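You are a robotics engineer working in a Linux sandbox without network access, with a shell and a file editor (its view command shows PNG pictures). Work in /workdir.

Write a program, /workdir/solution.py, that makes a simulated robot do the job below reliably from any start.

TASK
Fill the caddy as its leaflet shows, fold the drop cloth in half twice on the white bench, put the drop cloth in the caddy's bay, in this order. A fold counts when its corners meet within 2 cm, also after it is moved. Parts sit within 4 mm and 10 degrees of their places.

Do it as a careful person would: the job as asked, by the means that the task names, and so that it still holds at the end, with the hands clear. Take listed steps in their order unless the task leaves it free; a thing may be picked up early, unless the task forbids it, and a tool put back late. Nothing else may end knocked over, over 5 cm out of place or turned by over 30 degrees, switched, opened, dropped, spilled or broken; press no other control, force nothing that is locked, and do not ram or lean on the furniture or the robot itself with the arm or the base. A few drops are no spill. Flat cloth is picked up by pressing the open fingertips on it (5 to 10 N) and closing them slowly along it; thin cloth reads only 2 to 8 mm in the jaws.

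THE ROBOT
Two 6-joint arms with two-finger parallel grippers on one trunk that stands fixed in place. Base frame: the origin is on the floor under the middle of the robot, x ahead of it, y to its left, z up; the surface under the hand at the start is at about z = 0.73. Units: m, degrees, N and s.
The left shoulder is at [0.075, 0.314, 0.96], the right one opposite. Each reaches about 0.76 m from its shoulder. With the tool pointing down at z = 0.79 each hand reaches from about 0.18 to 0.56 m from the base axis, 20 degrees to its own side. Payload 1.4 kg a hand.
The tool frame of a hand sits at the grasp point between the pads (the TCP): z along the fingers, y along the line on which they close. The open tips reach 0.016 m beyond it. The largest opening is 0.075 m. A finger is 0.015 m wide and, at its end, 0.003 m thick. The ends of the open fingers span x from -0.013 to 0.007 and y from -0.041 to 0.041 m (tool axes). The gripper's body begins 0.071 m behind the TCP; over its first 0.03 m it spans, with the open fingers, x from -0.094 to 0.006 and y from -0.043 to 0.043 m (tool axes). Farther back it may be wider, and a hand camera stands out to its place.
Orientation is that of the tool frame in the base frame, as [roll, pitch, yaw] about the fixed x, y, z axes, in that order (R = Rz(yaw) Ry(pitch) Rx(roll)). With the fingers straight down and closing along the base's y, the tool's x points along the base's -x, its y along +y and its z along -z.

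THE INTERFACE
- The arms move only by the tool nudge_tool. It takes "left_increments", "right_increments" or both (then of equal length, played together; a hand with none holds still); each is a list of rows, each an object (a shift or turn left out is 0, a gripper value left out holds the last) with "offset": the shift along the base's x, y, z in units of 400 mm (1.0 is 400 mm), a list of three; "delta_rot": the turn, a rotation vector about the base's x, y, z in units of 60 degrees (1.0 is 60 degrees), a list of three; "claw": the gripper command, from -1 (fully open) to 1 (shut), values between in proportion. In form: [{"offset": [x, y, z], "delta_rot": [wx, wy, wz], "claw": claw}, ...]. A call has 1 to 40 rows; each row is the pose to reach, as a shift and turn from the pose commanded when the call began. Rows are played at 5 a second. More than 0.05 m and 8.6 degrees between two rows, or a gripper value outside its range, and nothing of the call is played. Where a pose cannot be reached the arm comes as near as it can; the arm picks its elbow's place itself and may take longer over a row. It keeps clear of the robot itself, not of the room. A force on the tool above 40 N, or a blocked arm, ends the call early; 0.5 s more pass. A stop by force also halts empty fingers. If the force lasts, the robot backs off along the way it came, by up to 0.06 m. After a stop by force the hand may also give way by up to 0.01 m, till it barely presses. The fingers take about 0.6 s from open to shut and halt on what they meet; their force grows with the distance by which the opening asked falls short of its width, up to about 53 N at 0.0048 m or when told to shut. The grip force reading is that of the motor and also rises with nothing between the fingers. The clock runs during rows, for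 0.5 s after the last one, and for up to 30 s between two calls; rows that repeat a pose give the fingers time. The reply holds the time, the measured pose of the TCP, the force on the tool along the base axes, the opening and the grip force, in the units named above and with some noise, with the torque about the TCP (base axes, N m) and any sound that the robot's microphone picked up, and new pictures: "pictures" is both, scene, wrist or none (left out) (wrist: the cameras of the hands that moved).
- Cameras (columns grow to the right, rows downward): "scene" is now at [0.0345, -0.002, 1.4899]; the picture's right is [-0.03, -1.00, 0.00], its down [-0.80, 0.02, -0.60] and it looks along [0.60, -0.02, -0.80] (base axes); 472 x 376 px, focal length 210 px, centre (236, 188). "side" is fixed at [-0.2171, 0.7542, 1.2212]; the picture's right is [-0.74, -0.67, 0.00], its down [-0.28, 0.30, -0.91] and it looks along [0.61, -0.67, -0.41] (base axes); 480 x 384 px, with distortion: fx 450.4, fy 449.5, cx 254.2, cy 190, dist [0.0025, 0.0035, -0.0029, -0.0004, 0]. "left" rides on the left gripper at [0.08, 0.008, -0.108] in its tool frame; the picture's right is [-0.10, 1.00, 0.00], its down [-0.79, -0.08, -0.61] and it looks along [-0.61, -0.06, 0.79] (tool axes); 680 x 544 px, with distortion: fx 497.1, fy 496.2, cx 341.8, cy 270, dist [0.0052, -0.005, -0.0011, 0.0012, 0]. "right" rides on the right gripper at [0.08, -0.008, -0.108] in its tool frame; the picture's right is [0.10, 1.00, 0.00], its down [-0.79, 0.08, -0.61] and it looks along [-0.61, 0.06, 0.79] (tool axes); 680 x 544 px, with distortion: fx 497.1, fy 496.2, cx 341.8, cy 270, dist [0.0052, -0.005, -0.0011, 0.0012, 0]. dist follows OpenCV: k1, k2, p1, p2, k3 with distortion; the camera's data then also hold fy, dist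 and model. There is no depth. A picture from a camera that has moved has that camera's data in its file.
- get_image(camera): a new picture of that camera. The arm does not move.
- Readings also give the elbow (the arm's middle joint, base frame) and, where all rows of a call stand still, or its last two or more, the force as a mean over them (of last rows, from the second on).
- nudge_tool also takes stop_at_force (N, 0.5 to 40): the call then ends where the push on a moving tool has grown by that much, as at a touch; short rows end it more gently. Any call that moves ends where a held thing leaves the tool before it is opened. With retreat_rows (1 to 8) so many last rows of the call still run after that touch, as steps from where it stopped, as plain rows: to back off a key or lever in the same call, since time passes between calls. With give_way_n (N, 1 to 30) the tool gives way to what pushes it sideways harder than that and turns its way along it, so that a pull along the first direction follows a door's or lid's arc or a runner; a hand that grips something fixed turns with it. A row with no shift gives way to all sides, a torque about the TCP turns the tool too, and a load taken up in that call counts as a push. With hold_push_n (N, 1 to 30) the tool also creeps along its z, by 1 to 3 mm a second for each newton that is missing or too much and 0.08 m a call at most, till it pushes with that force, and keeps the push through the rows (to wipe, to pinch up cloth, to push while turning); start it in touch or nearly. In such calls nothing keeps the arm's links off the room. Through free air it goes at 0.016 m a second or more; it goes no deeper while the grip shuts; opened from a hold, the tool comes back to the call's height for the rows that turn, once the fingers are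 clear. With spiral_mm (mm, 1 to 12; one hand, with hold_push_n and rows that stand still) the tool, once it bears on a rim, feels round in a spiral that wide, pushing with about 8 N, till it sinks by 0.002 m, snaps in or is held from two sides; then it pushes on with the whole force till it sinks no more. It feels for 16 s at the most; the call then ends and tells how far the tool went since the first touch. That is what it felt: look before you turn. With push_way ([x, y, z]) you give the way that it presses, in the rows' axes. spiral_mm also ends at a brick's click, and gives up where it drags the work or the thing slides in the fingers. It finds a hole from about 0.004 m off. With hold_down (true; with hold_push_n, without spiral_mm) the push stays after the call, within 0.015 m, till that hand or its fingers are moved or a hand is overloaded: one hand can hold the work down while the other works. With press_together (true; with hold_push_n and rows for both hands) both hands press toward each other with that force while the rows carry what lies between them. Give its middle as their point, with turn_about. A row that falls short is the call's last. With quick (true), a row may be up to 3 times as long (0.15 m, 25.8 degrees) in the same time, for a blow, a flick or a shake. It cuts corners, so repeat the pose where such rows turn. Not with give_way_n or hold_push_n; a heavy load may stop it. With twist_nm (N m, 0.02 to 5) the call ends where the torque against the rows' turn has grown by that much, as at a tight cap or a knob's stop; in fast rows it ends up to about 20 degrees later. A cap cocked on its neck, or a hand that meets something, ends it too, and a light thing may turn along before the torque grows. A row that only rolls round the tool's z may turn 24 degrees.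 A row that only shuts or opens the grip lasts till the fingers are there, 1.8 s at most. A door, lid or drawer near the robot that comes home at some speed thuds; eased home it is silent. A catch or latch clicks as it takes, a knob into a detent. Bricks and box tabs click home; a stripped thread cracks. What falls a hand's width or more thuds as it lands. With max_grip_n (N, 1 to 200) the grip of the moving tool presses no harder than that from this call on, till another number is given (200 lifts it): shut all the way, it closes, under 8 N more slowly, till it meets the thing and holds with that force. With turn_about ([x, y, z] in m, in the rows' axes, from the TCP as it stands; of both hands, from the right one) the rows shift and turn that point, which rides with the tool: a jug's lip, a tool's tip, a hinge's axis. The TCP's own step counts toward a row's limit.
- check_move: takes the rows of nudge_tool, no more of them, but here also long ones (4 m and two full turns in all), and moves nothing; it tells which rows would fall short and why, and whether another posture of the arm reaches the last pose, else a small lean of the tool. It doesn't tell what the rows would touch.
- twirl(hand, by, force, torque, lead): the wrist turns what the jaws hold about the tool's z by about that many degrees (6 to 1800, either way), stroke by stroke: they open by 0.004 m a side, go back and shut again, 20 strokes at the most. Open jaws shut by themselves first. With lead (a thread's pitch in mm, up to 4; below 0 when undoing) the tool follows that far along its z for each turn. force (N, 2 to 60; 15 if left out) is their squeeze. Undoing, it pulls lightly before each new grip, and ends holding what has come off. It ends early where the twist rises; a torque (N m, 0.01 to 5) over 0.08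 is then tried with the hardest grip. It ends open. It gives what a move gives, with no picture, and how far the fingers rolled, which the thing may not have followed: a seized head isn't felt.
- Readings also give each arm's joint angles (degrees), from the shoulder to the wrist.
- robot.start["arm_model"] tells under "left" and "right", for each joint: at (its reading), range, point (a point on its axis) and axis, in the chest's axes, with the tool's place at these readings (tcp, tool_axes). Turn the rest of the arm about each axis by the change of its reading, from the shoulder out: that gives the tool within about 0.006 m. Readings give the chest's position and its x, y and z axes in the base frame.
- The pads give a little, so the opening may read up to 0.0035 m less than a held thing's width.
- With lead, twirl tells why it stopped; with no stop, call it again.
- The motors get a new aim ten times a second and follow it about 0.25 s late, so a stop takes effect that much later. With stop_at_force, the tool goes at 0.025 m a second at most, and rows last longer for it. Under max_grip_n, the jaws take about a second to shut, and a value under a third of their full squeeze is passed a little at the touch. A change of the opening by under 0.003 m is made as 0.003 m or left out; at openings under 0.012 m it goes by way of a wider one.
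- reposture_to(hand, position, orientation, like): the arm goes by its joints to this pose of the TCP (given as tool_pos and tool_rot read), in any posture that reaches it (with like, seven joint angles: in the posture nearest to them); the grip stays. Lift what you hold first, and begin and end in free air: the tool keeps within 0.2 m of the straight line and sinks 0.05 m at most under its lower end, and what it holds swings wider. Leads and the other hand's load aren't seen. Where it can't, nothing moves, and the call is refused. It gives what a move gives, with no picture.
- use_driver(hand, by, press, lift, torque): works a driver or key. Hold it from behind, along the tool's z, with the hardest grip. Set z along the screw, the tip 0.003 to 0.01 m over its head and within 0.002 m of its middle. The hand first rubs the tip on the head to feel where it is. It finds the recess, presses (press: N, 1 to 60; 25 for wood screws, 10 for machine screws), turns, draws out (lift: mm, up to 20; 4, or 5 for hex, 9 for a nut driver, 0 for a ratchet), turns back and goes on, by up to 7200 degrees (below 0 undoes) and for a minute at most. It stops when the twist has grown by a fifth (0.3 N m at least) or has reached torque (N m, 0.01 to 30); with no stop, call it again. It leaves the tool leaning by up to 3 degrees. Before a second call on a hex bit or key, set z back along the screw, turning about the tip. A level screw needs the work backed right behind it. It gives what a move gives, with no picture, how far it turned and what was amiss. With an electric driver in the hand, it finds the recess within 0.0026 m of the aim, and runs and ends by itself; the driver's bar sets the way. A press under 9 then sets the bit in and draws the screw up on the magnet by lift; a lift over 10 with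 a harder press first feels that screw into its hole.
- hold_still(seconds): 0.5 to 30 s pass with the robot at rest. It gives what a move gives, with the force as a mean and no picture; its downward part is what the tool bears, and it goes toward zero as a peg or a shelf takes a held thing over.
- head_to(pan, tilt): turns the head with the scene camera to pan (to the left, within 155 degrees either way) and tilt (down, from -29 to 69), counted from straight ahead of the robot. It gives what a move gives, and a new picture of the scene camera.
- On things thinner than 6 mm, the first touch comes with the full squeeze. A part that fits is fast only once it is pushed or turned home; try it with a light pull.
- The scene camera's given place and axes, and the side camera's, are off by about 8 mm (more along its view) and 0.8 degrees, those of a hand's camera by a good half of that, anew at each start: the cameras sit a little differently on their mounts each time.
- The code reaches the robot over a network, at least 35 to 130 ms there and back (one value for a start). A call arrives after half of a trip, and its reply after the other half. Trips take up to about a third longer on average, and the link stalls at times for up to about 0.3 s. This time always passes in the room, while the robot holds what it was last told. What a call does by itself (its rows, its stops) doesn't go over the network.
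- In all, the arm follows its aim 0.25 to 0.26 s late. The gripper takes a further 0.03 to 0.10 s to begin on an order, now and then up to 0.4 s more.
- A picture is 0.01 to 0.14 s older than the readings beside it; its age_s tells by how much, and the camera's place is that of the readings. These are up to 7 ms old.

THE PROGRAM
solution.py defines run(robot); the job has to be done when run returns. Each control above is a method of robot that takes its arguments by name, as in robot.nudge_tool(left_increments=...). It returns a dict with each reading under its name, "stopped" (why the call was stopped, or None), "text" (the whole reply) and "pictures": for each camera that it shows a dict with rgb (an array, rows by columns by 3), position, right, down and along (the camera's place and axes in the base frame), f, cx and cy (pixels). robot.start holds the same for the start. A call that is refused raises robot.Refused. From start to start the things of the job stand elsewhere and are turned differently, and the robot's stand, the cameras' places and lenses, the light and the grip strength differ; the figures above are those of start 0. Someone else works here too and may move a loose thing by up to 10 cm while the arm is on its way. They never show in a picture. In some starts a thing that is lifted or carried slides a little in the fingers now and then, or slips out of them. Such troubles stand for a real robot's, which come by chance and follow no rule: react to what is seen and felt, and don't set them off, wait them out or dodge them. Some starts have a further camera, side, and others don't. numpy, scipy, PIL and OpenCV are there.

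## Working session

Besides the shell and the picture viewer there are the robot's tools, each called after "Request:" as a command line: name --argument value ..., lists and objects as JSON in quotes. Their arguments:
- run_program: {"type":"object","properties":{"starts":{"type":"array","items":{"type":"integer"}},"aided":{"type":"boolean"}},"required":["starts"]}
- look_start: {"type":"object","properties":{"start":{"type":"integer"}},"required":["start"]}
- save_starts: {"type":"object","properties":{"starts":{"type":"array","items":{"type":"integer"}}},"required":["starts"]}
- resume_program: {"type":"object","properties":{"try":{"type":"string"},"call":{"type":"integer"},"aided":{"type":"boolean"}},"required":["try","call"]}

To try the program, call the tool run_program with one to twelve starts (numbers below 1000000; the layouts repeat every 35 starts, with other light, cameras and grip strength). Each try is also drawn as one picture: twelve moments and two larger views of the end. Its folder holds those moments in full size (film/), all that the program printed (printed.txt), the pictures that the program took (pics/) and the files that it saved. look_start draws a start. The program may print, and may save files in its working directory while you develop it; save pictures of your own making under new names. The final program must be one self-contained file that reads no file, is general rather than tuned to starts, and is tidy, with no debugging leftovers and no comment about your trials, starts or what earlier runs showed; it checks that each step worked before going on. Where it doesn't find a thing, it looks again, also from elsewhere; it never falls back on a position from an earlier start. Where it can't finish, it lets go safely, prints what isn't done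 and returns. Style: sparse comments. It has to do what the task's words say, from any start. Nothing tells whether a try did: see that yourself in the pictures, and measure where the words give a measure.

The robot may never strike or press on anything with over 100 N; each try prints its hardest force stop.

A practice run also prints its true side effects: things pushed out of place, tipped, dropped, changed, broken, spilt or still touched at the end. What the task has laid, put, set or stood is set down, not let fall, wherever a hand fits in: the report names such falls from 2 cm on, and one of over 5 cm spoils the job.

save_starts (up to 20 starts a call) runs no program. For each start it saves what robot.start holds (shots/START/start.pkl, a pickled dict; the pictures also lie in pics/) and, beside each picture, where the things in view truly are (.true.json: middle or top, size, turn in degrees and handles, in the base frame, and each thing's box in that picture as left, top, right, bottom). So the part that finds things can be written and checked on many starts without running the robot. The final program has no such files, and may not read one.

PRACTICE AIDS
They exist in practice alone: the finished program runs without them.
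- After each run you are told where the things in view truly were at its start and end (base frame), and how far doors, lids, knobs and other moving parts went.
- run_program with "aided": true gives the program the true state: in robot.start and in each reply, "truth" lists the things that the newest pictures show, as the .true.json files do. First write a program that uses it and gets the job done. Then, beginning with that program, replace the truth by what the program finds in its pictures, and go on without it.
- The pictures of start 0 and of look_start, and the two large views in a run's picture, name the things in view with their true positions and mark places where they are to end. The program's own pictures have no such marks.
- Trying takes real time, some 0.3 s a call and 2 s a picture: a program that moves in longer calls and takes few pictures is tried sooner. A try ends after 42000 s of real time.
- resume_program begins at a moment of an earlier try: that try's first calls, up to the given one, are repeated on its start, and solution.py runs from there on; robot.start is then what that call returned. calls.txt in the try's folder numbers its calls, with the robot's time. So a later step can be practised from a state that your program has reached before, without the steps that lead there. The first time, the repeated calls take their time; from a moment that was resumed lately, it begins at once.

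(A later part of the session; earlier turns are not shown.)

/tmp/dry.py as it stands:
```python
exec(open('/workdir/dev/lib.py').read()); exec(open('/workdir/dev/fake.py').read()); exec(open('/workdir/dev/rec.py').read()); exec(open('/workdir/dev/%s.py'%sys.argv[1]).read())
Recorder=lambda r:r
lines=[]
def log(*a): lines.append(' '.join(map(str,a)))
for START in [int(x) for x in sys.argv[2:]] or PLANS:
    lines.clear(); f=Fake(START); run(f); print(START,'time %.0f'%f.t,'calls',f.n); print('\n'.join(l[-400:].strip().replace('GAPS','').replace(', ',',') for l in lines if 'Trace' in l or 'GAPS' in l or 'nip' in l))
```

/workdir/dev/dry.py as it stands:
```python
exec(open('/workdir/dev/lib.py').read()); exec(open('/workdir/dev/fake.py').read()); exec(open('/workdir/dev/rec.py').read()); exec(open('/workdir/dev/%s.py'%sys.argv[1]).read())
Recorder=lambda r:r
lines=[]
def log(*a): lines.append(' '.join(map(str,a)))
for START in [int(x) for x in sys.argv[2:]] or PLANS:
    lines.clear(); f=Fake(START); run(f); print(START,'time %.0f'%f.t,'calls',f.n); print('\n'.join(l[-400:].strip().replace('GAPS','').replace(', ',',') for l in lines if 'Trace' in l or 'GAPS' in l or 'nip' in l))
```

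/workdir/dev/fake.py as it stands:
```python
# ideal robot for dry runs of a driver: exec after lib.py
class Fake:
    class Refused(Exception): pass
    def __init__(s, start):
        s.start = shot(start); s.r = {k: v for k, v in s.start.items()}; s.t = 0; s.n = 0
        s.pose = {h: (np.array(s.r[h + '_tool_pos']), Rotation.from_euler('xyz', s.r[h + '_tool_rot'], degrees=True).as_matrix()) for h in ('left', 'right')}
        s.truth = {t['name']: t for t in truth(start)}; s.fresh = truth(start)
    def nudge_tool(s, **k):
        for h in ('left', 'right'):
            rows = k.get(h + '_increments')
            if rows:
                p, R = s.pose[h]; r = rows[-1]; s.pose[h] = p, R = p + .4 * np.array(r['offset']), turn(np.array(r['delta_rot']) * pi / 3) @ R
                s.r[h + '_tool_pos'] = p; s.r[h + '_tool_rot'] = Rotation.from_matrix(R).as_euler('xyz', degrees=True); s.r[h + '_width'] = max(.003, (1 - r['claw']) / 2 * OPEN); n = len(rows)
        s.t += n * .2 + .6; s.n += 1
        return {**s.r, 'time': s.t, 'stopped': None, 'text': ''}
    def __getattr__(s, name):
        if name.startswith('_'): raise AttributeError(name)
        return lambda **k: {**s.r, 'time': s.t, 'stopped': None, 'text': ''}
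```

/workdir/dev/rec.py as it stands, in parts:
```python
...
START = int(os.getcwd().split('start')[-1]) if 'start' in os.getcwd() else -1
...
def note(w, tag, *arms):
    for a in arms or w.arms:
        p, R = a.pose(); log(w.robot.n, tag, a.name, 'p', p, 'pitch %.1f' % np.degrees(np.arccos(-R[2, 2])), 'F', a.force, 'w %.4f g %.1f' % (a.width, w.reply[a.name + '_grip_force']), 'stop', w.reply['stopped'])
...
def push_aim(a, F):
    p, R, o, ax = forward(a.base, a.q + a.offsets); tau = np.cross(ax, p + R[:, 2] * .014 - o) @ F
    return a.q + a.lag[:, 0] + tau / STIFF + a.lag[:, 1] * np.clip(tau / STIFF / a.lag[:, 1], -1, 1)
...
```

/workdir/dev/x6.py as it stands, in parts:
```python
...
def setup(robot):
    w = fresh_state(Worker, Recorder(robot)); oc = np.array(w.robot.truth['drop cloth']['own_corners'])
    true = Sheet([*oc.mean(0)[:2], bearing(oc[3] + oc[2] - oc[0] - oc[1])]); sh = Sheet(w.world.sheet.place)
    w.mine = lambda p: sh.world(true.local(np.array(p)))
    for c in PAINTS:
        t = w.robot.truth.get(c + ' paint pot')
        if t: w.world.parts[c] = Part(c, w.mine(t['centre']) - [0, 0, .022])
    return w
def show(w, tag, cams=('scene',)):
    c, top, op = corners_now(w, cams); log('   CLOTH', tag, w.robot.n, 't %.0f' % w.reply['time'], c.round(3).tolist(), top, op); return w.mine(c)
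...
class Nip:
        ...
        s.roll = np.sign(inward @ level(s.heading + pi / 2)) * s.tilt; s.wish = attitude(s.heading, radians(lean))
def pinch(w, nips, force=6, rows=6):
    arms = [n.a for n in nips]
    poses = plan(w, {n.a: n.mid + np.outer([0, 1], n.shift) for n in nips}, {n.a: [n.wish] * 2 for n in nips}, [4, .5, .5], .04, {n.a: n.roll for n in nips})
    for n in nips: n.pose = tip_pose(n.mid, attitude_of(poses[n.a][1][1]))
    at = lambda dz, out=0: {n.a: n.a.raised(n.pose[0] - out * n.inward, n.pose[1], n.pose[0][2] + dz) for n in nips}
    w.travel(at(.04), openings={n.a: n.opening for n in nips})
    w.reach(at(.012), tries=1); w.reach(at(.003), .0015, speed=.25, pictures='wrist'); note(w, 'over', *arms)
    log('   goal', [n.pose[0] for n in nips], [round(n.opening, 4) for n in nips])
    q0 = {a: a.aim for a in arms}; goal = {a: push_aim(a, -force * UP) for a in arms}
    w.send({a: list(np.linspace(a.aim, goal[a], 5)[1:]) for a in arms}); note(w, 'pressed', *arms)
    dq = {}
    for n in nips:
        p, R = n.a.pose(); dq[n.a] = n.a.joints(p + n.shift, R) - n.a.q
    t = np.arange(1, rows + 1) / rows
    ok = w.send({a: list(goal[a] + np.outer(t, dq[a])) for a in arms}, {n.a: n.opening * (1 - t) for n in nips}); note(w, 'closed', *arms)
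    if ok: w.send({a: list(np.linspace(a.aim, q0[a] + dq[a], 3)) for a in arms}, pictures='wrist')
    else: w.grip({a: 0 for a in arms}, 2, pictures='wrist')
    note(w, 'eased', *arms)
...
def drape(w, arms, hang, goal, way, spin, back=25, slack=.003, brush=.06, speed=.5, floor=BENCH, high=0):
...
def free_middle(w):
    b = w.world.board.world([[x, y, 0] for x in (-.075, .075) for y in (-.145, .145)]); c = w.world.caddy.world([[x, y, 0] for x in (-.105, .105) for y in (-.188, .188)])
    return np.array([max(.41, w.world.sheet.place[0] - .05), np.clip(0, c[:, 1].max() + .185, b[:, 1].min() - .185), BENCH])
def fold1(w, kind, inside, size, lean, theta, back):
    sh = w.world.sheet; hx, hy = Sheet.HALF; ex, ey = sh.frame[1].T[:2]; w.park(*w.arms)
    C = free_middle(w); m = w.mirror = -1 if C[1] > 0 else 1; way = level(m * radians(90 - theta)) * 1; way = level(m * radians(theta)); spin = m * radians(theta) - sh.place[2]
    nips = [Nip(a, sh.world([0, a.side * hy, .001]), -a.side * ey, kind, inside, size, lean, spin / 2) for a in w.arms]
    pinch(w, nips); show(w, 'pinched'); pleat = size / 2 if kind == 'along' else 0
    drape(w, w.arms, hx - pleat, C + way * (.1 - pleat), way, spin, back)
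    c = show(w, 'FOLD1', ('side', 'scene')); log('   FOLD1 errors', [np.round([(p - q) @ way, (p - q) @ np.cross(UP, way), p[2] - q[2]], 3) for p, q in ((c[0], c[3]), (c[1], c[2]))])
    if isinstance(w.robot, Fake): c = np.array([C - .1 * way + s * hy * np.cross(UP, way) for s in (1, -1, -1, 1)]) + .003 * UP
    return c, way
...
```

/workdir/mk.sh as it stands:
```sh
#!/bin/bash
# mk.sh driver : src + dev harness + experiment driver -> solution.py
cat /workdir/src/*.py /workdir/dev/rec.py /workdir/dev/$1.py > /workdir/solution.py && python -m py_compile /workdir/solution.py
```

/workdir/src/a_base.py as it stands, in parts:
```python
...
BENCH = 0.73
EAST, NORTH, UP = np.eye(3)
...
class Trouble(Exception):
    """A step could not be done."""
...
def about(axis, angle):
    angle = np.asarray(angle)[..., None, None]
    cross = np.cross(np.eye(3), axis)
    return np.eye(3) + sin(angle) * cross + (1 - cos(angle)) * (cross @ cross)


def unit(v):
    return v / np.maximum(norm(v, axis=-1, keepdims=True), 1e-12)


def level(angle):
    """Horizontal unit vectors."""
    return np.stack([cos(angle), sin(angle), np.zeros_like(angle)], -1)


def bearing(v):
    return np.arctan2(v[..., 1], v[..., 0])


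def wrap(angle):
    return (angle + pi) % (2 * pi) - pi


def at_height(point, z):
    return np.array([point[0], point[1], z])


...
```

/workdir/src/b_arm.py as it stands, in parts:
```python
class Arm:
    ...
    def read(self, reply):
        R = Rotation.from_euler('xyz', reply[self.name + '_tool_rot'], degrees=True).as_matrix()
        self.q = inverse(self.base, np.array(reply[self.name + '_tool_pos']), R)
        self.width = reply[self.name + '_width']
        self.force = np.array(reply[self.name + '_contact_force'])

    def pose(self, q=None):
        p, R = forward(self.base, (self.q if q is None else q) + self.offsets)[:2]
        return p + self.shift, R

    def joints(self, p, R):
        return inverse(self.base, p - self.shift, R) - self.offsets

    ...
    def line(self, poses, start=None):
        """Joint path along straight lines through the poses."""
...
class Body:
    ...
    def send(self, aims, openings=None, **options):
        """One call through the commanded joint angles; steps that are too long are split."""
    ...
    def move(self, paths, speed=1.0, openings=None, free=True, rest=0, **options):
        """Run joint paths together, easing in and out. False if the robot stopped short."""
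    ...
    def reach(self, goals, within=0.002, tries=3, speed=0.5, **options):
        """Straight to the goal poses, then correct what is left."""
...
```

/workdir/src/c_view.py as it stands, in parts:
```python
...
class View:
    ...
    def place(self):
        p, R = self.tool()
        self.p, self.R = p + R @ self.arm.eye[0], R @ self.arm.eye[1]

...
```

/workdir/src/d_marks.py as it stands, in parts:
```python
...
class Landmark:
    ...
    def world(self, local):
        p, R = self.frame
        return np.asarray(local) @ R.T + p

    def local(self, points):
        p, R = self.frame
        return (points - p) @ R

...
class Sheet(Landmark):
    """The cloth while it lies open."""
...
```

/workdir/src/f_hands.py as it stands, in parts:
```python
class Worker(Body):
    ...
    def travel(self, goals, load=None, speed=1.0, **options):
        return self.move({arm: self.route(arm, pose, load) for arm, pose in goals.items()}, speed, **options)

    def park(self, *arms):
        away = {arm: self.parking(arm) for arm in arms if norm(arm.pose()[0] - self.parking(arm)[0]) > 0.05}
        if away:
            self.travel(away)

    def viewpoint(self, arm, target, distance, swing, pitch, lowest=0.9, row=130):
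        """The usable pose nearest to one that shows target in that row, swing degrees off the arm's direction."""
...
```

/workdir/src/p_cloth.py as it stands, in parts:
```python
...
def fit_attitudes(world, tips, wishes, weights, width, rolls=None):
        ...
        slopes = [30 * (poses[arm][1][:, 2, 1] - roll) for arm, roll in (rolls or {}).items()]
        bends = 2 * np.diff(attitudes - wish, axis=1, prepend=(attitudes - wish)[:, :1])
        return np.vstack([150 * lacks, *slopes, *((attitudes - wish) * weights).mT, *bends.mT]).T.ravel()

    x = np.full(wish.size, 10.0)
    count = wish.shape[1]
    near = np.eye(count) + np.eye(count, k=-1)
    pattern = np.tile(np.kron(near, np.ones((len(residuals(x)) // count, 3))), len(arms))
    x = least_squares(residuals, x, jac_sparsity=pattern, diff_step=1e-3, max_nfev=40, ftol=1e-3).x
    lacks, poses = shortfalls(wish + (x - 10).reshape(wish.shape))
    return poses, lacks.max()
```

```bash
cd /workdir; python - <<'E'
s=open('dev/x6.py').read()
s=s[:s.index('def fold1')]
s=s.replace("def pinch(w, nips, force=6, rows=6):","def pinch(w, nips, force=6, rows=6, push_back=None):")
s=s.replace("""    w.travel(at(.04), openings={n.a: n.opening for n in nips})
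""","""    w.travel(at(.04), openings={n.a: n.opening for n in nips})
    if push_back:
        n, inside, far = push_back; a = n.a; p, R = n.pose; p = p + inside * n.inward
        w.reach({a: (p + .012 * UP, R)}, tries=1); w.reach({a: (p + .003 * UP, R)}, speed=.25, tries=1); q0 = a.aim; g = push_aim(a, -3 * UP); dq = a.joints(a.pose()[0] + far * n.inward, R) - a.q
        w.send({a: list(np.linspace(a.aim, g, 4)[1:]) + list(g + np.outer([.25, .5, .75, 1, 1], dq))}); note(w, 'pushed', a)
        w.send({a: list(np.linspace(a.aim, q0 + dq, 3))}); w.move({a: a.line([(a.pose()[0] + .012 * UP, R)])}, .4); show(w, 'pushed')
""")
s=s.replace("""    if ok: w.send({a: list(np.linspace(a.aim, q0[a] + dq[a], 3))""","""    if rows == 7:
        show(w, 'test', ('scene', a.name)); w.send({a: list(goal[a] + np.outer(1 - t, dq[a])) for a in arms}, {n.a: n.opening * t for n in nips}); w.send({a: list(np.linspace(a.aim, q0[a], 3)) for a in arms})
        w.move({a: a.line([at(.03)[a]]) for a in arms}, .5, pictures='wrist'); return show(w, 'undone')
    if ok: w.send({a: list(np.linspace(a.aim, q0[a] + dq[a], 3))""").replace("show(w, 'test', ('scene', a.name))","show(w, 'test', ('scene', arms[0].name))")
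s+='''def fold1(w, strip, size=.05, theta=50):
    sh = w.world.sheet; hx, hy = Sheet.HALF; ex, ey = sh.frame[1].T[:2]; w.park(*w.arms)
    C = free_middle(w); m = w.mirror = -1 if C[1] > 0 else 1; way = level(m * radians(theta)); spin = m * radians(theta) - sh.place[2]
    nips = [Nip(a, sh.world([-(strip + .004) / 2, a.side * hy, .001]), -a.side * ey, 'along', .016, size, 15, -a.side * .3) for a in w.arms]
    pinch(w, nips); show(w, 'pinched'); pleat = size / 2
    drape(w, w.arms, hx - pleat, C + way * (.1 - pleat), way, spin, 25)
    c = show(w, 'FOLD1', ('side', 'scene')); log('   FOLD1 errors', strip, [np.round([(p - q) @ way, (p - q) @ np.cross(UP, way), p[2] - q[2]], 3) for p, q in ((c[0], c[3]), (c[1], c[2]))])
    if isinstance(w.robot, Fake): c = np.array([C - .1 * way + s * hy * np.cross(UP, way) for s in (1, -1, -1, 1)]) + .003 * UP
    if max(norm(c[0] - c[3]), norm(c[1] - c[2])) > .045: raise Trouble('fold 1 too bad')
    return c
def frame(w, c):
    side = unit((c[3] - c[2]) * [1, 1, 0]); way = np.cross(side, UP)
    return at_height((c[2] + c[3]) / 2, BENCH + .001), side, way, (c[0] + c[1] - c[2] - c[3]) @ way / 2, *((w.left, w.right) if way[1] > 0 else (w.right, w.left))
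def tests(w, c, plans):
    mid, side, way, strip, at_crest, a = frame(w, c); w.park(at_crest)
    for where, inside, force, size, angle in plans:
        n = Nip(a, mid + where * side + inside * way + .001 * UP, about(UP, radians(angle)) @ way, 'along', 0, size, 10)
        log('TEST', where, inside, force, size, angle); pinch(w, [n], force, 7)
def fold2(w, c, inside, push, away=1):
    mid, side, way, strip, at_crest, at_open = frame(w, c); spin = w.mirror * radians(72) - bearing(way)
    nips = [Nip(at_crest, mid + (.196 + strip / 2) * way + .002 * UP, -way, 'along', .018, .05, 25, -at_crest.side), Nip(at_open, mid, way, 'along', inside, .05, 25, -at_open.side * .3)]
    pinch(w, nips, push_back=push and (nips[1], strip + .015 - inside, push)); show(w, 'pinched')
    C = free_middle(w); way2 = level(w.mirror * radians(-18)) * away
    drape(w, [at_crest, at_open], .122, C + way2 * .048, way2, spin, 25, brush=.05)
    c = show(w, 'FOLD2', ('side', 'scene')); inward = level(w.mirror * radians(72)); log('   FOLD2 spread %.3f' % max(norm(p - q) for p in c for q in c), ((c - c.mean(0)) @ np.c_[way2, inward] * 1000).round().tolist())
    w.park(w.left)
    if isinstance(w.robot, Fake): c = np.array([C - .073 * way2 - .1 * inward] * 4)
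    return c, way2, inward
def carry(w, c, along, inward, kind, inside):
    if max(norm(p - q) for p in c for q in c) > .07: raise Trouble('fold 2 too bad')
    a = w.right; corner = at_height(c.mean(0), BENCH + .002); cad = w.world.caddy; diagonal = .145 * along + .195 * inward
    edge, u, hang = {'short': (corner + .04 * along, inward, .215), 'mid': (corner + .073 * along, inward, .2), 'stack': (corner, unit(diagonal), .245), 'centre': (corner + diagonal, -unit(diagonal), .245),
                     'crest2': (corner + .145 * along + .1 * inward, -along, .17), 'crest1': (corner + .073 * along + .195 * inward, -inward, .2)}[kind]; hang -= inside
    w.travel({a: w.viewpoint(a, corner + .07 * along + .09 * inward, .28, 0, 0, lowest=.82)}, pictures='wrist'); show(w, 'packet')
    bay = cad.world([0, .055, 0]); best = []
    for way in np.outer([1, -1], cad.frame[1][:, 1]):
        for s in (1, -1):
            h0, h1 = bearing(-u) + s * pi / 2, bearing(way) + s * pi / 2; r0, r1 = bearing(edge - a.base), bearing(bay - a.base)
            best.append((max(abs(wrap(h0 - r0)), abs(wrap(h1 - r1))), way, r0 + wrap(h0 - r0), r1 + wrap(h1 - r1)))
    _, way, h0, h1 = min(best, key=lambda b: b[0])
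    n = Nip(a, edge, u, 'edge', inside, .016, 0, bearing(edge - a.base) - h0); pinch(w, [n], 9); show(w, 'pinched')
    drape(w, [a], hang, bay + way * (hang - inside) / 2, way, h1 - h0, 15, brush=.02, floor=BENCH + .008, high=BENCH + hang + .055)
    c = show(w, 'BAY', ('side', 'scene')); log('   BAY spread %.3f' % max(norm(p - q) for p in c for q in c), kind, inside, cad.local(c).round(3).tolist())
    w.travel({a: w.viewpoint(a, bay, .3, 0, 0, lowest=.88)}, pictures='wrist'); show(w, 'end')
PLANS = {1: (0, [(.07, .015, 12, .05, 0), (-.07, .015, 22, .05, 0), (0, .002, 8, .05, 0), (0, .012, 8, .06, 35)]),
         2: (0, [(.07, .03, 20, .07, 0), (-.07, .015, 2, .05, 0), (0, .008, 8, .06, -20)]),
         3: (.010, (.005, 0), ('stack', .055)), 6: (.012, (.006, 0), ('centre', .045)), 9: (.015, (.007, 0), ('short', .05)),
         12: (.002, (.006, .014), ('crest2', .05)), 13: (.004, (.008, .02), ('mid', .055)), 16: (.002, (.008, .02), ('crest1', .05)), 5: (.008, (.003, 0), ('short', .04))}
def run(robot):
    w = setup(robot); t0 = time.time(); w.robot.head_to(pan=0, tilt=60); P = PLANS[START]
    try:
        c = fold1(w, P[0])
        if len(P) == 2: tests(w, c, P[1])
        else: carry(w, *fold2(w, c, *P[1]), *P[2])
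    except Exception: log(traceback.format_exc()); print('ERR')
    log('real %.0f' % (time.time() - t0))
'''
open('dev/x7.py','w').write(s)
E
OMP_NUM_THREADS=1 python dev/dry.py x7 | cut -c1-130 | grep -v "^ 0.00[0-3]"
```

```text
1 time 86 calls 48
2 time 75 calls 40
3 time 98 calls 42
 0.009 0.4s [[[52,16,21],[52,16,21]],[[50,19,22],[50,19,22]]]
 0.007 2.3s [[[56,12,20],[64,13,23],[68,39,29]],[[52,23,21],[74,22,45],[72,-9,45]]]
6 time 96 calls 42
ERR
9 time 75 calls 36
 0.009 0.3s [[[-18,0,2],[120,25,2],[-89,17,11]]]
call last):
  File "<string>",line 132,in run
  File "<string>",line 120,in carry
  File "<string>",line 71,in drape
  File "/workdir/src/b_arm.py",line 53,in line
    return self.checked(np.vstack(path))
           ~~~~~~~~~~~~^^^^^^^^^^^^^^^^^
  File "/workdir/src/b_arm.py",line 62,in checked
    raise Trouble(f'the {self.name} hand cannot reach')
Trouble: the right hand cannot reach
12 time 104 calls 48
 0.004 0.7s [[[55,23,32],[55,23,32]],[[50,28,34],[50,28,34]]]
 0.007 1.5s [[[59,19,35],[61,2,31],[61,14,38]],[[52,31,34],[73,33,51],[50,14,36]]]
13 time 102 calls 47
 0.014 2.8s [[[-50,10,-12],[-63,2,-10],[-80,-7,19]],[[-50,27,-32],[-72,15,-35],[-59,6,-48]]]
ERR
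16 time 26 calls 12
 0.005 4.4s [[[-90,0,17],[-39,2,4],[-40,5,-30]],[[91,0,15],[129,-2,-7],[-96,54,-20]]]
t call last):
  File "<string>",line 130,in run
  File "<string>",line 84,in fold1
  File "<string>",line 71,in drape
  File "/workdir/src/b_arm.py",line 53,in line
    return self.checked(np.vstack(path))
           ~~~~~~~~~~~~^^^^^^^^^^^^^^^^^
  File "/workdir/src/b_arm.py",line 62,in checked
    raise Trouble(f'the {self.name} hand cannot reach')
Trouble: the right hand cannot reach
5 time 93 calls 41
```

```bash
cd /workdir; sed -i 's/max(.41, w.world.sheet.place\[0\] - .05)/max(.395, w.world.sheet.place[0] - .085)/; s/size=.05, theta=50/size=.05, theta=45/' dev/x7.py; sed -i "s/9: (.015, (.007, 0), ('short', .05))/9: (.015, (.007, 0), ('crest2', .05))/; s/12: (.002, (.006, .014), ('crest2', .05))/12: (.002, (.006, .014), ('short', .05))/" dev/x7.py; OMP_NUM_THREADS=1 python dev/dry.py x7 | cut -c1-130 | grep -v "^ 0.00[0-3]"
```

```text
1 time 86 calls 48
2 time 76 calls 40
3 time 95 calls 42
 0.010 4.9s [[[-91,0,-15],[-45,11,-11],[-41,-2,-50]],[[90,0,15],[131,4,-7],[158,20,-37]]]
6 time 96 calls 42
 0.005 0.1s [[[125,-11,21],[125,-12,15]]]
9 time 96 calls 43
ERR
12 time 28 calls 12
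 0.005 1.9s [[[-90,0,-15],[-45,14,-23],[-42,-4,-41]],[[90,0,15],[140,6,-20],[-95,55,-19]]]
t call last):
  File "<string>",line 130,in run
  File "<string>",line 84,in fold1
  File "<string>",line 71,in drape
  File "/workdir/src/b_arm.py",line 53,in line
    return self.checked(np.vstack(path))
           ~~~~~~~~~~~~^^^^^^^^^^^^^^^^^
  File "/workdir/src/b_arm.py",line 62,in checked
    raise Trouble(f'the {self.name} hand cannot reach')
Trouble: the right hand cannot reach
13 time 101 calls 47
16 time 98 calls 47
5 time 93 calls 41
```

```bash
cd /workdir; sed -i 's/jac_sparsity=pattern, diff_step=1e-3/jac_sparsity=pattern, bounds=(8.9, 11.1), diff_step=1e-3/' src/p_cloth.py; OMP_NUM_THREADS=1 python dev/dry.py x7 | cut -c1-130 | grep -v "^ 0.00[0-3]"; ./mk.sh x7
```

```text
1 time 86 calls 48
2 time 76 calls 40
3 time 93 calls 42
6 time 96 calls 42
9 time 95 calls 43
12 time 101 calls 47
 0.038 2.0s [[[49,15,19],[66,2,20],[75,-7,19]],[[48,32,33],[73,17,43],[78,-8,57]]]
13 time 100 calls 47
16 time 97 calls 47
5 time 92 calls 41
```

Request:
run_program --starts '[1,2,3,5,6,9,13,16]' --aided true

```text
start 1: the program ran to its end; ended at 111 s after 72 calls; force stops 0; side effects: none; picture: runs/011_start1/film.png
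truly, at the start (base frame, m): paint caddy middle [0.388, -0.405, 0.748], turned -81.0 degrees; red paint pot middle [0.282, 0.275, 0.764], turned -7.0 degrees; yellow paint pot middle [0.55, 0.272, 0.745], turned 87.0 degrees; green paint pot middle [0.23, 0.196, 0.764], turned 110.0 degrees; blue paint pot middle [0.359, 0.35, 0.752], turned -53.0 degrees; black paint pot middle [0.302, 0.342, 0.752], turned 129.0 degrees; stencil brush middle [0.475, 0.298, 0.791], turned -90.0 degrees; stencil brush middle [0.475, 0.246, 0.791], turned -90.0 degrees; stencil brush middle [0.475, 0.194, 0.791], turned -90.0 degrees; drop cloth middle [0.395, -0.02, 0.731], its own corners [[0.195, 0.127, 0.731], [0.197, -0.168, 0.731], [0.593, -0.166, 0.731], [0.593, 0.125, 0.731]], 99% lying open; white bench top [0.495, -0.27, 0.73], turned -90.0 degrees; caddy's bay top [0.442, -0.397, 0.736], turned -81.0 degrees; brown project board middle [0.37, 0.245, 0.745], turned -90.0 degrees; paint caddy leaflet middle [0.714, -0.039, 0.863], turned -90.0 degrees
truly, at the end (base frame, m): paint caddy middle [0.388, -0.405, 0.748], turned -81.0 degrees; red paint pot middle [0.282, 0.275, 0.764], turned -7.0 degrees; yellow paint pot middle [0.55, 0.272, 0.745], turned 87.0 degrees; green paint pot middle [0.23, 0.196, 0.764], turned 110.0 degrees; blue paint pot middle [0.359, 0.35, 0.752], turned -53.0 degrees; black paint pot middle [0.302, 0.342, 0.752], turned 129.0 degrees; stencil brush middle [0.475, 0.298, 0.791], turned -90.0 degrees; stencil brush middle [0.475, 0.246, 0.791], turned -90.0 degrees; stencil brush middle [0.475, 0.194, 0.791], turned -90.0 degrees; drop cloth middle [0.375, -0.048, 0.734], its own corners [[0.212, -0.038, 0.731], [0.373, -0.209, 0.731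], [0.416, -0.209, 0.734], [0.226, -0.028, 0.731]], 49% lying open; white bench top [0.495, -0.27, 0.73], turned -90.0 degrees; brown project board middle [0.37, 0.245, 0.745], turned -90.0 degrees; paint caddy leaflet middle [0.714, -0.039, 0.863], turned -90.0 degrees; tile collage leaflet middle [0.564, 0.03, 0.508], turned -90.0 degrees

start 2: the program ran to its end; ended at 100 s after 60 calls; force stops 0; side effects: none; picture: runs/011_start2/film.png
truly, at the start (base frame, m): paint caddy middle [0.532, -0.352, 0.748], turned -73.0 degrees; red paint pot middle [0.638, 0.333, 0.745], turned 95.0 degrees; yellow paint pot middle [0.51, 0.31, 0.764], turned 71.0 degrees; green paint pot middle [0.354, 0.388, 0.745], turned 7.0 degrees; blue paint pot middle [0.295, 0.261, 0.752], turned -104.0 degrees; white paint pot middle [0.542, 0.205, 0.752], turned -159.0 degrees; black paint pot middle [0.552, 0.422, 0.752], turned 22.0 degrees; stencil brush middle [0.557, 0.351, 0.791], turned -84.0 degrees; stencil brush middle [0.563, 0.3, 0.791], turned -84.0 degrees; stencil brush middle [0.568, 0.248, 0.791], turned -84.0 degrees; drop cloth middle [0.445, 0.03, 0.731], its own corners [[0.245, 0.177, 0.731], [0.247, -0.118, 0.731], [0.643, -0.116, 0.731], [0.643, 0.175, 0.731]], 99% lying open; white bench top [0.545, -0.22, 0.73], turned -90.0 degrees; caddy's bay top [0.585, -0.336, 0.736], turned -73.0 degrees; brown project board middle [0.459, 0.288, 0.745], turned -84.0 degrees
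truly, at the end (base frame, m): paint caddy middle [0.532, -0.352, 0.748], turned -73.0 degrees; red paint pot middle [0.638, 0.333, 0.745], turned 95.0 degrees; yellow paint pot middle [0.51, 0.31, 0.764], turned 71.0 degrees; green paint pot middle [0.354, 0.388, 0.745], turned 7.0 degrees; blue paint pot middle [0.295, 0.261, 0.752], turned -104.0 degrees; white paint pot middle [0.542, 0.205, 0.752], turned -159.0 degrees; black paint pot middle [0.552, 0.422, 0.752], turned 22.0 degrees; stencil brush middle [0.557, 0.351, 0.791], turned -84.0 degrees; stencil brush middle [0.563, 0.3, 0.791], turned -84.0 degrees; stencil brush middle [0.568, 0.248, 0.791], turned -84.0 degrees; drop cloth middle [0.364, -0.016, 0.733], its own corners [[0.205, 0.011, 0.733], [0.363, -0.179, 0.732], [0.386, -0.181, 0.733], [0.209, 0.02, 0.731]], 49% lying open; white bench top [0.545, -0.22, 0.73], turned -90.0 degrees; brown project board middle [0.459, 0.288, 0.745], turned -84.0 degrees

start 3: the program ran to its end; ended at 125 s after 68 calls; force stops 0; side effects: none; picture: runs/011_start3/film.png
truly, at the start (base frame, m): paint caddy middle [0.483, -0.323, 0.748], turned 82.0 degrees; red paint pot middle [0.518, 0.361, 0.752], turned 51.0 degrees; yellow paint pot middle [0.646, 0.196, 0.752], turned -145.0 degrees; green paint pot middle [0.62, 0.272, 0.752], turned 55.0 degrees; blue paint pot middle [0.488, 0.179, 0.764], turned -91.0 degrees; white paint pot middle [0.393, 0.356, 0.745], turned 176.0 degrees; black paint pot middle [0.305, 0.362, 0.752], turned -56.0 degrees; stencil brush middle [0.543, 0.273, 0.791], turned -94.0 degrees; stencil brush middle [0.539, 0.221, 0.791], turned -94.0 degrees; stencil brush middle [0.535,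 0.169, 0.791], turned -94.0 degrees; drop cloth middle [0.495, -0.02, 0.731], its own corners [[0.295, 0.127, 0.731], [0.297, -0.168, 0.731], [0.693, -0.166, 0.731], [0.693, 0.125, 0.731]], 99% lying open; white bench top [0.595, -0.27, 0.73], turned -90.0 degrees; caddy's bay top [0.428, -0.316, 0.736], turned 82.0 degrees; brown project board middle [0.434, 0.229, 0.745], turned -94.0 degrees
truly, at the end (base frame, m): paint caddy middle [0.483, -0.323, 0.748], turned 82.0 degrees; red paint pot middle [0.518, 0.361, 0.752], turned 51.0 degrees; yellow paint pot middle [0.646, 0.196, 0.752], turned -145.0 degrees; green paint pot middle [0.62, 0.272, 0.752], turned 55.0 degrees; blue paint pot middle [0.488, 0.179, 0.764], turned -91.0 degrees; white paint pot middle [0.393, 0.356, 0.745], turned 176.0 degrees; black paint pot middle [0.305, 0.362, 0.752], turned -56.0 degrees; stencil brush middle [0.543, 0.273, 0.791], turned -94.0 degrees; stencil brush middle [0.539, 0.221, 0.791], turned -94.0 degrees; stencil brush middle [0.535, 0.169, 0.791], turned -94.0 degrees; drop cloth middle [0.414, -0.305, 0.751], its own corners [[0.545, -0.308, 0.765], [0.316, -0.175, 0.733], [0.508, -0.337, 0.739], [0.53, -0.315, 0.737]], 33% lying open; white bench top [0.595, -0.27, 0.73], turned -90.0 degrees; caddy's bay top [0.428, -0.316, 0.736], turned 82.0 degrees

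start 5: the program ran to its end; ended at 82 s after 45 calls; force stops 0; side effects: none; picture: runs/011_start5/film.png
truly, at the start (base frame, m): paint caddy middle [0.509, -0.343, 0.748], turned 167.0 degrees; red paint pot middle [0.387, 0.524, 0.752], turned 116.0 degrees; yellow paint pot middle [0.31, 0.499, 0.752], turned -164.0 degrees; green paint pot middle [0.612, 0.471, 0.745], turned -72.0 degrees; blue paint pot middle [0.448, 0.435, 0.764], turned 38.0 degrees; white paint pot middle [0.331, 0.28, 0.753], turned -127.0 degrees; black paint pot middle [0.325, 0.405, 0.764], turned 84.0 degrees; stencil brush middle [0.535, 0.432, 0.791], turned -87.0 degrees; stencil brush middle [0.538, 0.38, 0.791], turned -87.0 degrees; stencil brush middle [0.541, 0.328, 0.791], turned -87.0 degrees; drop cloth middle [0.445, 0.13, 0.731], its own corners [[0.245, 0.277, 0.731], [0.247, -0.018, 0.731], [0.643, -0.016, 0.731], [0.643, 0.275, 0.731]], 99% lying open; white bench top [0.545, -0.12, 0.73], turned -90.0 degrees; brown project board middle [0.433, 0.375, 0.745], turned -87.0 degrees
truly, at the end (base frame, m): paint caddy middle [0.509, -0.343, 0.748], turned 167.0 degrees; red paint pot middle [0.387, 0.524, 0.752], turned 116.0 degrees; yellow paint pot middle [0.31, 0.499, 0.752], turned -164.0 degrees; green paint pot middle [0.612, 0.471, 0.745], turned -72.0 degrees; blue paint pot middle [0.448, 0.435, 0.764], turned 38.0 degrees; white paint pot middle [0.387, 0.28, 0.752], turned -67.0 degrees; black paint pot middle [0.325, 0.405, 0.764], turned 84.0 degrees; stencil brush middle [0.535, 0.432, 0.791], turned -87.0 degrees; stencil brush middle [0.538, 0.38, 0.791], turned -87.0 degrees; stencil brush middle [0.541,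 0.328, 0.791], turned -87.0 degrees; drop cloth middle [0.386, -0.01, 0.743], its own corners [[0.384, 0.077, 0.734], [0.304, -0.036, 0.746], [0.335, -0.073, 0.743], [0.415, 0.096, 0.731]], 22% lying open; white bench top [0.545, -0.12, 0.73], turned -90.0 degrees; caddy's bay top [0.497, -0.396, 0.736], turned 167.0 degrees; paint caddy leaflet middle [0.765, 0.169, 0.863], turned -90.0 degrees; brown project board middle [0.433, 0.375, 0.745], turned -87.0 degrees
ERR

start 6: the program ran to its end; ended at 125 s after 68 calls; force stops 0; side effects: none; picture: runs/011_start6/film.png
truly, at the start (base frame, m): paint caddy middle [0.516, -0.459, 0.748], turned -179.0 degrees; red paint pot middle [0.415, 0.311, 0.764], turned 32.0 degrees; yellow paint pot middle [0.267, 0.342, 0.752], turned 85.0 degrees; green paint pot middle [0.601, 0.346, 0.752], turned 9.0 degrees; blue paint pot middle [0.332, 0.358, 0.752], turned 160.0 degrees; white paint pot middle [0.623, 0.158, 0.752], turned -1.0 degrees; black paint pot middle [0.503, 0.158, 0.752], turned -47.0 degrees; stencil brush middle [0.55, 0.302, 0.791], turned -90.0 degrees; stencil brush middle [0.55, 0.25, 0.791], turned -90.0 degrees; stencil brush middle [0.55, 0.198, 0.791], turned -90.0 degrees; drop cloth middle [0.495, -0.02, 0.731], its own corners [[0.295, 0.127, 0.731], [0.297, -0.168, 0.731], [0.693, -0.166, 0.731], [0.693, 0.125, 0.731]], 99% lying open; white bench top [0.595, -0.27, 0.73], turned -90.0 degrees; caddy's bay top [0.517, -0.514, 0.736], turned -179.0 degrees; brown project board middle [0.445, 0.25, 0.745], turned -90.0 degrees
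truly, at the end (base frame, m): paint caddy middle [0.516, -0.459, 0.748], turned -179.0 degrees; red paint pot middle [0.415, 0.311, 0.764], turned 32.0 degrees; yellow paint pot middle [0.267, 0.342, 0.752], turned 85.0 degrees; green paint pot middle [0.601, 0.346, 0.752], turned 9.0 degrees; blue paint pot middle [0.332, 0.358, 0.752], turned 160.0 degrees; white paint pot middle [0.623, 0.158, 0.752], turned -1.0 degrees; black paint pot middle [0.503, 0.158, 0.752], turned -47.0 degrees; stencil brush middle [0.55, 0.302, 0.791], turned -90.0 degrees; stencil brush middle [0.55, 0.25, 0.791], turned -90.0 degrees; stencil brush middle [0.55, 0.198, 0.791], turned -90.0 degrees; drop cloth middle [0.519, -0.525, 0.745], its own corners [[0.559, -0.413, 0.738], [0.482, -0.452, 0.737], [0.493, -0.408, 0.737], [0.563, -0.42, 0.737]], 26% lying open; white bench top [0.595, -0.27, 0.73], turned -90.0 degrees; caddy's bay top [0.517, -0.514, 0.736], turned -179.0 degrees

start 9: the program ran to its end; ended at 75 s after 42 calls; force stops 0; side effects: none; picture: runs/011_start9/film.png
truly, at the start (base frame, m): paint caddy middle [0.49, -0.295, 0.748], turned -86.0 degrees; red paint pot middle [0.347, 0.365, 0.752], turned 75.0 degrees; yellow paint pot middle [0.593, 0.386, 0.752], turned -2.0 degrees; green paint pot middle [0.468, 0.301, 0.764], turned -62.0 degrees; blue paint pot middle [0.326, 0.205, 0.764], turned -33.0 degrees; white paint pot middle [0.629, 0.299, 0.752], turned -100.0 degrees; black paint pot middle [0.463, 0.361, 0.752], turned 148.0 degrees; stencil brush middle [0.55, 0.302, 0.791], turned -90.0 degrees; stencil brush middle [0.55, 0.25, 0.791], turned -90.0 degrees; stencil brush middle [0.55, 0.198, 0.791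], turned -90.0 degrees; drop cloth middle [0.462, -0.002, 0.731], its own corners [[0.263, 0.145, 0.731], [0.264, -0.15, 0.731], [0.66, -0.148, 0.731], [0.66, 0.142, 0.731]], 99% lying open; white bench top [0.595, -0.27, 0.73], turned -90.0 degrees; caddy's bay top [0.544, -0.291, 0.736], turned -86.0 degrees; brown project board middle [0.445, 0.25, 0.745], turned -90.0 degrees
truly, at the end (base frame, m): paint caddy middle [0.49, -0.295, 0.748], turned -86.0 degrees; red paint pot middle [0.347, 0.365, 0.752], turned 75.0 degrees; yellow paint pot middle [0.593, 0.386, 0.752], turned -2.0 degrees; green paint pot middle [0.492, 0.231, 0.764], turned -57.0 degrees; blue paint pot middle [0.326, 0.205, 0.764], turned -33.0 degrees; white paint pot middle [0.629, 0.299, 0.752], turned -100.0 degrees; black paint pot middle [0.463, 0.361, 0.752], turned 148.0 degrees; stencil brush middle [0.55, 0.302, 0.791], turned -90.0 degrees; stencil brush middle [0.55, 0.25, 0.791], turned -90.0 degrees; stencil brush middle [0.55, 0.198, 0.791], turned -90.0 degrees; drop cloth middle [0.355, -0.052, 0.742], its own corners [[0.27, -0.115, 0.738], [0.35, -0.066, 0.732], [0.283, -0.105, 0.735], [0.277, -0.072, 0.74]], 22% lying open; caddy's bay top [0.544, -0.291, 0.736], turned -86.0 degrees; brown project board middle [0.445, 0.25, 0.745], turned -90.0 degrees; paint caddy leaflet middle [0.826, -0.026, 0.863], turned -89.0 degrees
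ERR

start 13: the program ran to its end; ended at 93 s after 50 calls; force stops 1, the hardest at 48 N; side effects: none; picture: runs/011_start13/film.png
truly, at the start (base frame, m): paint caddy middle [0.467, -0.285, 0.748], turned -172.0 degrees; red paint pot middle [0.314, 0.478, 0.752], turned 119.0 degrees; yellow paint pot middle [0.387, 0.371, 0.764], turned -169.0 degrees; green paint pot middle [0.574, 0.453, 0.752], turned -55.0 degrees; blue paint pot middle [0.566, 0.374, 0.752], turned -176.0 degrees; white paint pot middle [0.475, 0.53, 0.752], turned -91.0 degrees; black paint pot middle [0.427, 0.317, 0.764], turned -116.0 degrees; stencil brush middle [0.486, 0.424, 0.791], turned -94.0 degrees; stencil brush middle [0.483, 0.372, 0.791], turned -94.0 degrees; stencil brush middle [0.479, 0.32, 0.791], turned -94.0 degrees; drop cloth middle [0.445, 0.13, 0.731], its own corners [[0.245, 0.277, 0.731], [0.247, -0.018, 0.731], [0.643, -0.016, 0.731], [0.643, 0.275, 0.731]], 99% lying open; white bench top [0.545, -0.12, 0.73], turned -90.0 degrees; caddy's bay top [0.474, -0.34, 0.736], turned -172.0 degrees; brown project board middle [0.378, 0.38, 0.745], turned -94.0 degrees
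truly, at the end (base frame, m): paint caddy middle [0.467, -0.285, 0.748], turned -172.0 degrees; red paint pot middle [0.314, 0.478, 0.752], turned 119.0 degrees; yellow paint pot middle [0.387, 0.371, 0.764], turned -169.0 degrees; green paint pot middle [0.574, 0.453, 0.752], turned -55.0 degrees; blue paint pot middle [0.566, 0.374, 0.752], turned -176.0 degrees; white paint pot middle [0.475, 0.53, 0.752], turned -91.0 degrees; black paint pot middle [0.427, 0.317, 0.764], turned -116.0 degrees; stencil brush middle [0.486, 0.424, 0.791], turned -94.0 degrees; stencil brush middle [0.483, 0.372, 0.791], turned -94.0 degrees; stencil brush middle [0.479, 0.32, 0.791], turned -94.0 degrees; drop cloth middle [0.405, 0.108, 0.731], its own corners [[0.44, 0.281, 0.732], [0.234, 0.07, 0.734], [0.234, 0.067, 0.732], [0.443, 0.278, 0.731]], 52% lying open; white bench top [0.545, -0.12, 0.73], turned -90.0 degrees; caddy's bay top [0.474, -0.34, 0.736], turned -172.0 degrees; paint caddy leaflet middle [0.769, 0.144, 0.863], turned -89.0 degrees; brown project board middle [0.378, 0.38, 0.745], turned -94.0 degrees
ERR

start 16: the program ran to its end; ended at 84 s after 48 calls; force stops 0; side effects: none; picture: runs/011_start16/film.png
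truly, at the start (base frame, m): paint caddy middle [0.483, -0.393, 0.748], turned 79.0 degrees; red paint pot middle [0.581, 0.352, 0.752], turned 19.0 degrees; yellow paint pot middle [0.272, 0.334, 0.752], turned 32.0 degrees; green paint pot middle [0.412, 0.368, 0.752], turned 144.0 degrees; blue paint pot middle [0.596, 0.193, 0.752], turned -18.0 degrees; white paint pot middle [0.401, 0.254, 0.764], turned 37.0 degrees; black paint pot middle [0.237, 0.202, 0.764], turned -17.0 degrees; stencil brush middle [0.474, 0.279, 0.791], turned -95.0 degrees; stencil brush middle [0.47, 0.227, 0.791], turned -95.0 degrees; stencil brush middle [0.466, 0.176, 0.791], turned -95.0 degrees; drop cloth middle [0.445, -0.02, 0.731], its own corners [[0.245, 0.127, 0.731], [0.247, -0.168, 0.731], [0.643, -0.166, 0.731], [0.643, 0.125, 0.731]], 99% lying open; white bench top [0.545, -0.27, 0.73], turned -90.0 degrees; caddy's bay top [0.429, -0.383, 0.736], turned 79.0 degrees; brown project board middle [0.365, 0.236, 0.745], turned -95.0 degrees
truly, at the end (base frame, m): paint caddy middle [0.483, -0.393, 0.748], turned 79.0 degrees; red paint pot middle [0.581, 0.352, 0.752], turned 19.0 degrees; yellow paint pot middle [0.272, 0.334, 0.752], turned 32.0 degrees; green paint pot middle [0.412, 0.368, 0.752], turned 144.0 degrees; blue paint pot middle [0.596, 0.193, 0.752], turned -18.0 degrees; white paint pot middle [0.401, 0.254, 0.764], turned 37.0 degrees; black paint pot middle [0.237, 0.202, 0.764], turned -17.0 degrees; stencil brush middle [0.474, 0.279, 0.791], turned -95.0 degrees; stencil brush middle [0.47, 0.227, 0.791], turned -95.0 degrees; stencil brush middle [0.466, 0.176, 0.791], turned -95.0 degrees; drop cloth middle [0.433, -0.028, 0.732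], its own corners [[0.26, 0.008, 0.732], [0.468, -0.199, 0.734], [0.469, -0.198, 0.732], [0.265, 0.015, 0.731]], 51% lying open; white bench top [0.545, -0.27, 0.73], turned -90.0 degrees; caddy's bay top [0.429, -0.383, 0.736], turned 79.0 degrees; paint caddy leaflet middle [0.765, 0.046, 0.863], turned -85.0 degrees; brown project board middle [0.365, 0.236, 0.745], turned -95.0 degrees
ERR
```

```bash
cd /workdir; for s in 1 2; do echo "== $s"; grep -h "errors\|TEST\|CLOTH test\|CLOTH undone\|CLOTH FOLD1\|closed" runs/011_start$s/log.txt | sed 's/array//g; s/stop None//; s/, 0.73[0-9]//g' | cut -c1-135 | tail -n +3; done; for s in 3 5 6 9 13 16; do echo "== $s"; grep -h "errors\|spread\|Trouble\|stop stop" runs/011_start$s/log.txt | sed 's/array//g' | cut -c1-200; done
```

```text
== 1
   CLOTH FOLD1 22 t 39 [[0.217, 0.008], [0.43, -0.2], [0.459, -0.192], [0.231, -0.001]] 0.749 0.53
   FOLD1 errors 0 [([-0.004,  0.016,  0.   ]), ([-0.026,  0.015, -0.002])]
TEST 0.07 0.015 12 0.05 0
28 closed right p [ 0.2997 -0.0368  0.7478] pitch 9.6 F [-1.9 -1.  13.8] w 0.0090 g 53.1 
   CLOTH test 30 t 59 [[0.224, -0.016], [0.395, -0.193], [0.431, -0.191], [0.24, -0.022]] 0.752 0.5
   CLOTH undone 34 t 65 [[0.215, -0.002], [0.419, -0.2], [0.454, -0.194], [0.231, -0.01]] 0.747 0.53
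TEST -0.07 0.015 22 0.05 0
41 closed right p [ 0.4076 -0.1259  0.7473] pitch 9.4 F [ 0.6 -0.1  3.6] w 0.0333 g 1.1 stop stopped in row 2 (right hand): the held th
   CLOTH test 43 t 74 [[0.214, -0.005], [0.405, -0.194], [0.44, -0.193], [0.23, -0.015]] 0.757 0.51
   CLOTH undone 47 t 79 [[0.215, -0.012], [0.412, -0.204], [0.445, -0.199], [0.231, -0.021]] 0.747 0.52
TEST 0 0.002 8 0.05 0
54 closed right p [ 0.3471 -0.0914  0.7473] pitch 9.8 F [ 0.3 -0.3  8.6] w 0.0019 g 54.8 
   CLOTH test 56 t 90 [[0.215, -0.026], [0.393, -0.203], [0.445, -0.2], [0.229, -0.021]] 0.747 0.51
   CLOTH undone 60 t 95 [[0.212, -0.017], [0.4, -0.206], [0.438, -0.201], [0.226, -0.012]] 0.748 0.51
TEST 0 0.012 8 0.06 35
66 closed right p [ 0.3511 -0.0854  0.7469] pitch 9.4 F [ 1.8  2.2 11.1] w 0.0032 g 53.7 
   CLOTH test 68 t 105 [[0.217, -0.046], [0.354, -0.204], [0.398, -0.207], [0.23, -0.035]] 0.767 0.46
   CLOTH undone 72 t 111 [[0.212, -0.038], [0.373, -0.209], [0.416, -0.209], [0.226, -0.028]] 0.756 0.49
== 2
   CLOTH FOLD1 22 t 44 [[0.211, 0.026], [0.417, -0.19], [0.424, -0.185], [0.216, 0.029]] 0.748 0.51
   FOLD1 errors 0 [([-0.006,  0.001,  0.002]), ([-0.008,  0.001,  0.001])]
TEST 0.07 0.03 20 0.07 0
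30 closed right p [ 0.2925 -0.0045  0.7485] pitch 9.2 F [ 0.   0.  24.6] w 0.0078 g 34.2 
   CLOTH test 32 t 61 [[0.23, -0.013], [0.37, -0.178], [0.392, -0.178], [0.231, 0.001]] 0.753 0.46
   CLOTH undone 36 t 67 [[0.217, 0.003], [0.374, -0.18], [0.396, -0.18], [0.219, 0.014]] 0.752 0.48
TEST -0.07 0.015 2 0.05 0
42 closed right p [ 0.3818 -0.114   0.7504] pitch 9.9 F [ 0.2 -0.3  2.2] w 0.0000 g 43.3 
   CLOTH test 44 t 75 [[0.217, 0.003], [0.374, -0.18], [0.396, -0.18], [0.219, 0.014]] 0.752 0.48
   CLOTH undone 48 t 80 [[0.217, 0.003], [0.374, -0.181], [0.396, -0.18], [0.219, 0.014]] 0.751 0.48
TEST 0 0.008 8 0.06 -20
54 closed right p [ 0.326  -0.0695  0.749 ] pitch 9.5 F [-0.7 -0.2 10.1] w 0.0084 g 10.4 
   CLOTH test 56 t 94 [[0.204, 0.005], [0.343, -0.163], [0.367, -0.17], [0.207, 0.016]] 0.756 0.46
   CLOTH undone 60 t 100 [[0.205, 0.011], [0.363, -0.179], [0.386, -0.181], [0.209, 0.02]] 0.752 0.49
== 3
   FOLD1 errors 0.01 [([-0.037,  0.   ,  0.002]), ([-0.005,  0.002,  0.001])]
   FOLD2 spread 0.043 [[8.0, -13.0], [2.0, 25.0], [-7.0, 1.0], [-3.0, -13.0]]
   BAY spread 0.267 stack 0.055 [[0.024, -0.059, 0.035], [0.125, 0.186, 0.003], [-0.01, -0.026, 0.009], [0.015, -0.045, 0.007]]
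== 5
   FOLD1 errors 0.008 [([-0.008,  0.   ,  0.001]), ([-0.004, -0.001,  0.002])]
   FOLD2 spread 0.187 [[43.0, -50.0], [-69.0, 31.0], [-52.0, 76.0], [78.0, -58.0]]
    if max(norm(p - q) for p in c for q in c) > .07: raise Trouble('fold 2 too bad')
<run_path>.Trouble: fold 2 too bad
== 6
8 closed left p [0.4907 0.111  0.7497] pitch 12.1 F [-0.8 -0.3  2.2] w 0.0080 g 0.0 stop stopped in row 5 (left hand): the held thing left the tool; the commanded pose is now the measured one
8 closed right p [ 0.4858 -0.1559  0.748 ] pitch 14.8 F [ 0.7 -0.7  2.9] w 0.0078 g 3.8 stop stopped in row 5 (left hand): the held thing left the tool; the commanded pose is now the measured one
   FOLD1 errors 0.012 [([-0.005,  0.004,  0.002]), ([-0.017,  0.004,  0.001])]
   FOLD2 spread 0.042 [[-8.0, -1.0], [23.0, -16.0], [-3.0, 6.0], [-11.0, 10.0]]
   BAY spread 0.087 centre 0.045 [[-0.042, -0.045, 0.008], [0.036, -0.007, 0.007], [0.024, -0.051, 0.007], [-0.045, -0.038, 0.007]]
== 9
   FOLD1 errors 0.015 [([-0.033,  0.   ,  0.003]), ([-0.037,  0.   ,  0.005])]
   FOLD2 spread 0.094 [[-16.0, -32.0], [45.0, 39.0], [-7.0, -18.0], [-22.0, 11.0]]
    if max(norm(p - q) for p in c for q in c) > .07: raise Trouble('fold 2 too bad')
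<run_path>.Trouble: fold 2 too bad
== 13
   FOLD1 errors 0.004 [([-0.006,  0.001,  0.001]), ([-0.004,  0.001,  0.002])]
35 closed right p [0.4443 0.0639 0.7483] pitch 22.3 F [1.3 1.1 2.5] w 0.0000 g 14.7 stop stopped in row 6 (left hand): the force on the tool passed its limit at 48 N (the readings are from after the s
35 closed left p [0.3248 0.2033 0.7493] pitch 24.5 F [0.  1.2 3.6] w 0.0000 g 0.1 stop stopped in row 6 (left hand): the force on the tool passed its limit at 48 N (the readings are from after the sto
   FOLD2 spread 0.297 [[131.0, -70.0], [-131.0, 66.0], [-132.0, 69.0], [132.0, -66.0]]
    if max(norm(p - q) for p in c for q in c) > .07: raise Trouble('fold 2 too bad')
<run_path>.Trouble: fold 2 too bad
== 16
   FOLD1 errors 0.002 [([-0.009, -0.004,  0.001]), ([-0.001, -0.   ,  0.002])]
36 arc 4 left p [0.4783 0.0329 0.7519] pitch 33.1 F [ 1.  -0.3  1.3] w 0.0000 g 32.7 stop stopped in row 2 (left hand): the arm was blocked (hand on the other arm); the commanded pose is now the measu
36 arc 4 right p [ 0.3897 -0.103   0.771 ] pitch 30.2 F [ 0.1 -0.6  1.1] w 0.0000 g 41.8 stop stopped in row 2 (left hand): the arm was blocked (hand on the other arm); the commanded pose is now the m
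   FOLD2 spread 0.295 [[-132.0, 63.0], [131.0, -68.0], [131.0, -66.0], [-130.0, 71.0]]
    if max(norm(p - q) for p in c for q in c) > .07: raise Trouble('fold 2 too bad')
<run_path>.Trouble: fold 2 too bad
```

```bash
cd /workdir; W=300 CROP=40,0,640,400 python dev/grid.py 011 right "over:0:1,eased:0:1,arc 4:0:1,arc 7:0:1,arc 12:0:1" 3 6 9; cp /tmp/s.png /tmp/a.png; W=300 CROP=40,0,640,400 python dev/grid.py 011 left "over:0:1,eased:0:1,arc 4:0:1,arc 7:0:1,arc 12:0:1" 5; python -c "
import cv2,numpy as np
cv2.imwrite('/tmp/s.png',np.vstack([cv2.imread('/tmp/a.png'),cv2.imread('/tmp/s.png')]))"
```

```text
(no output)
```

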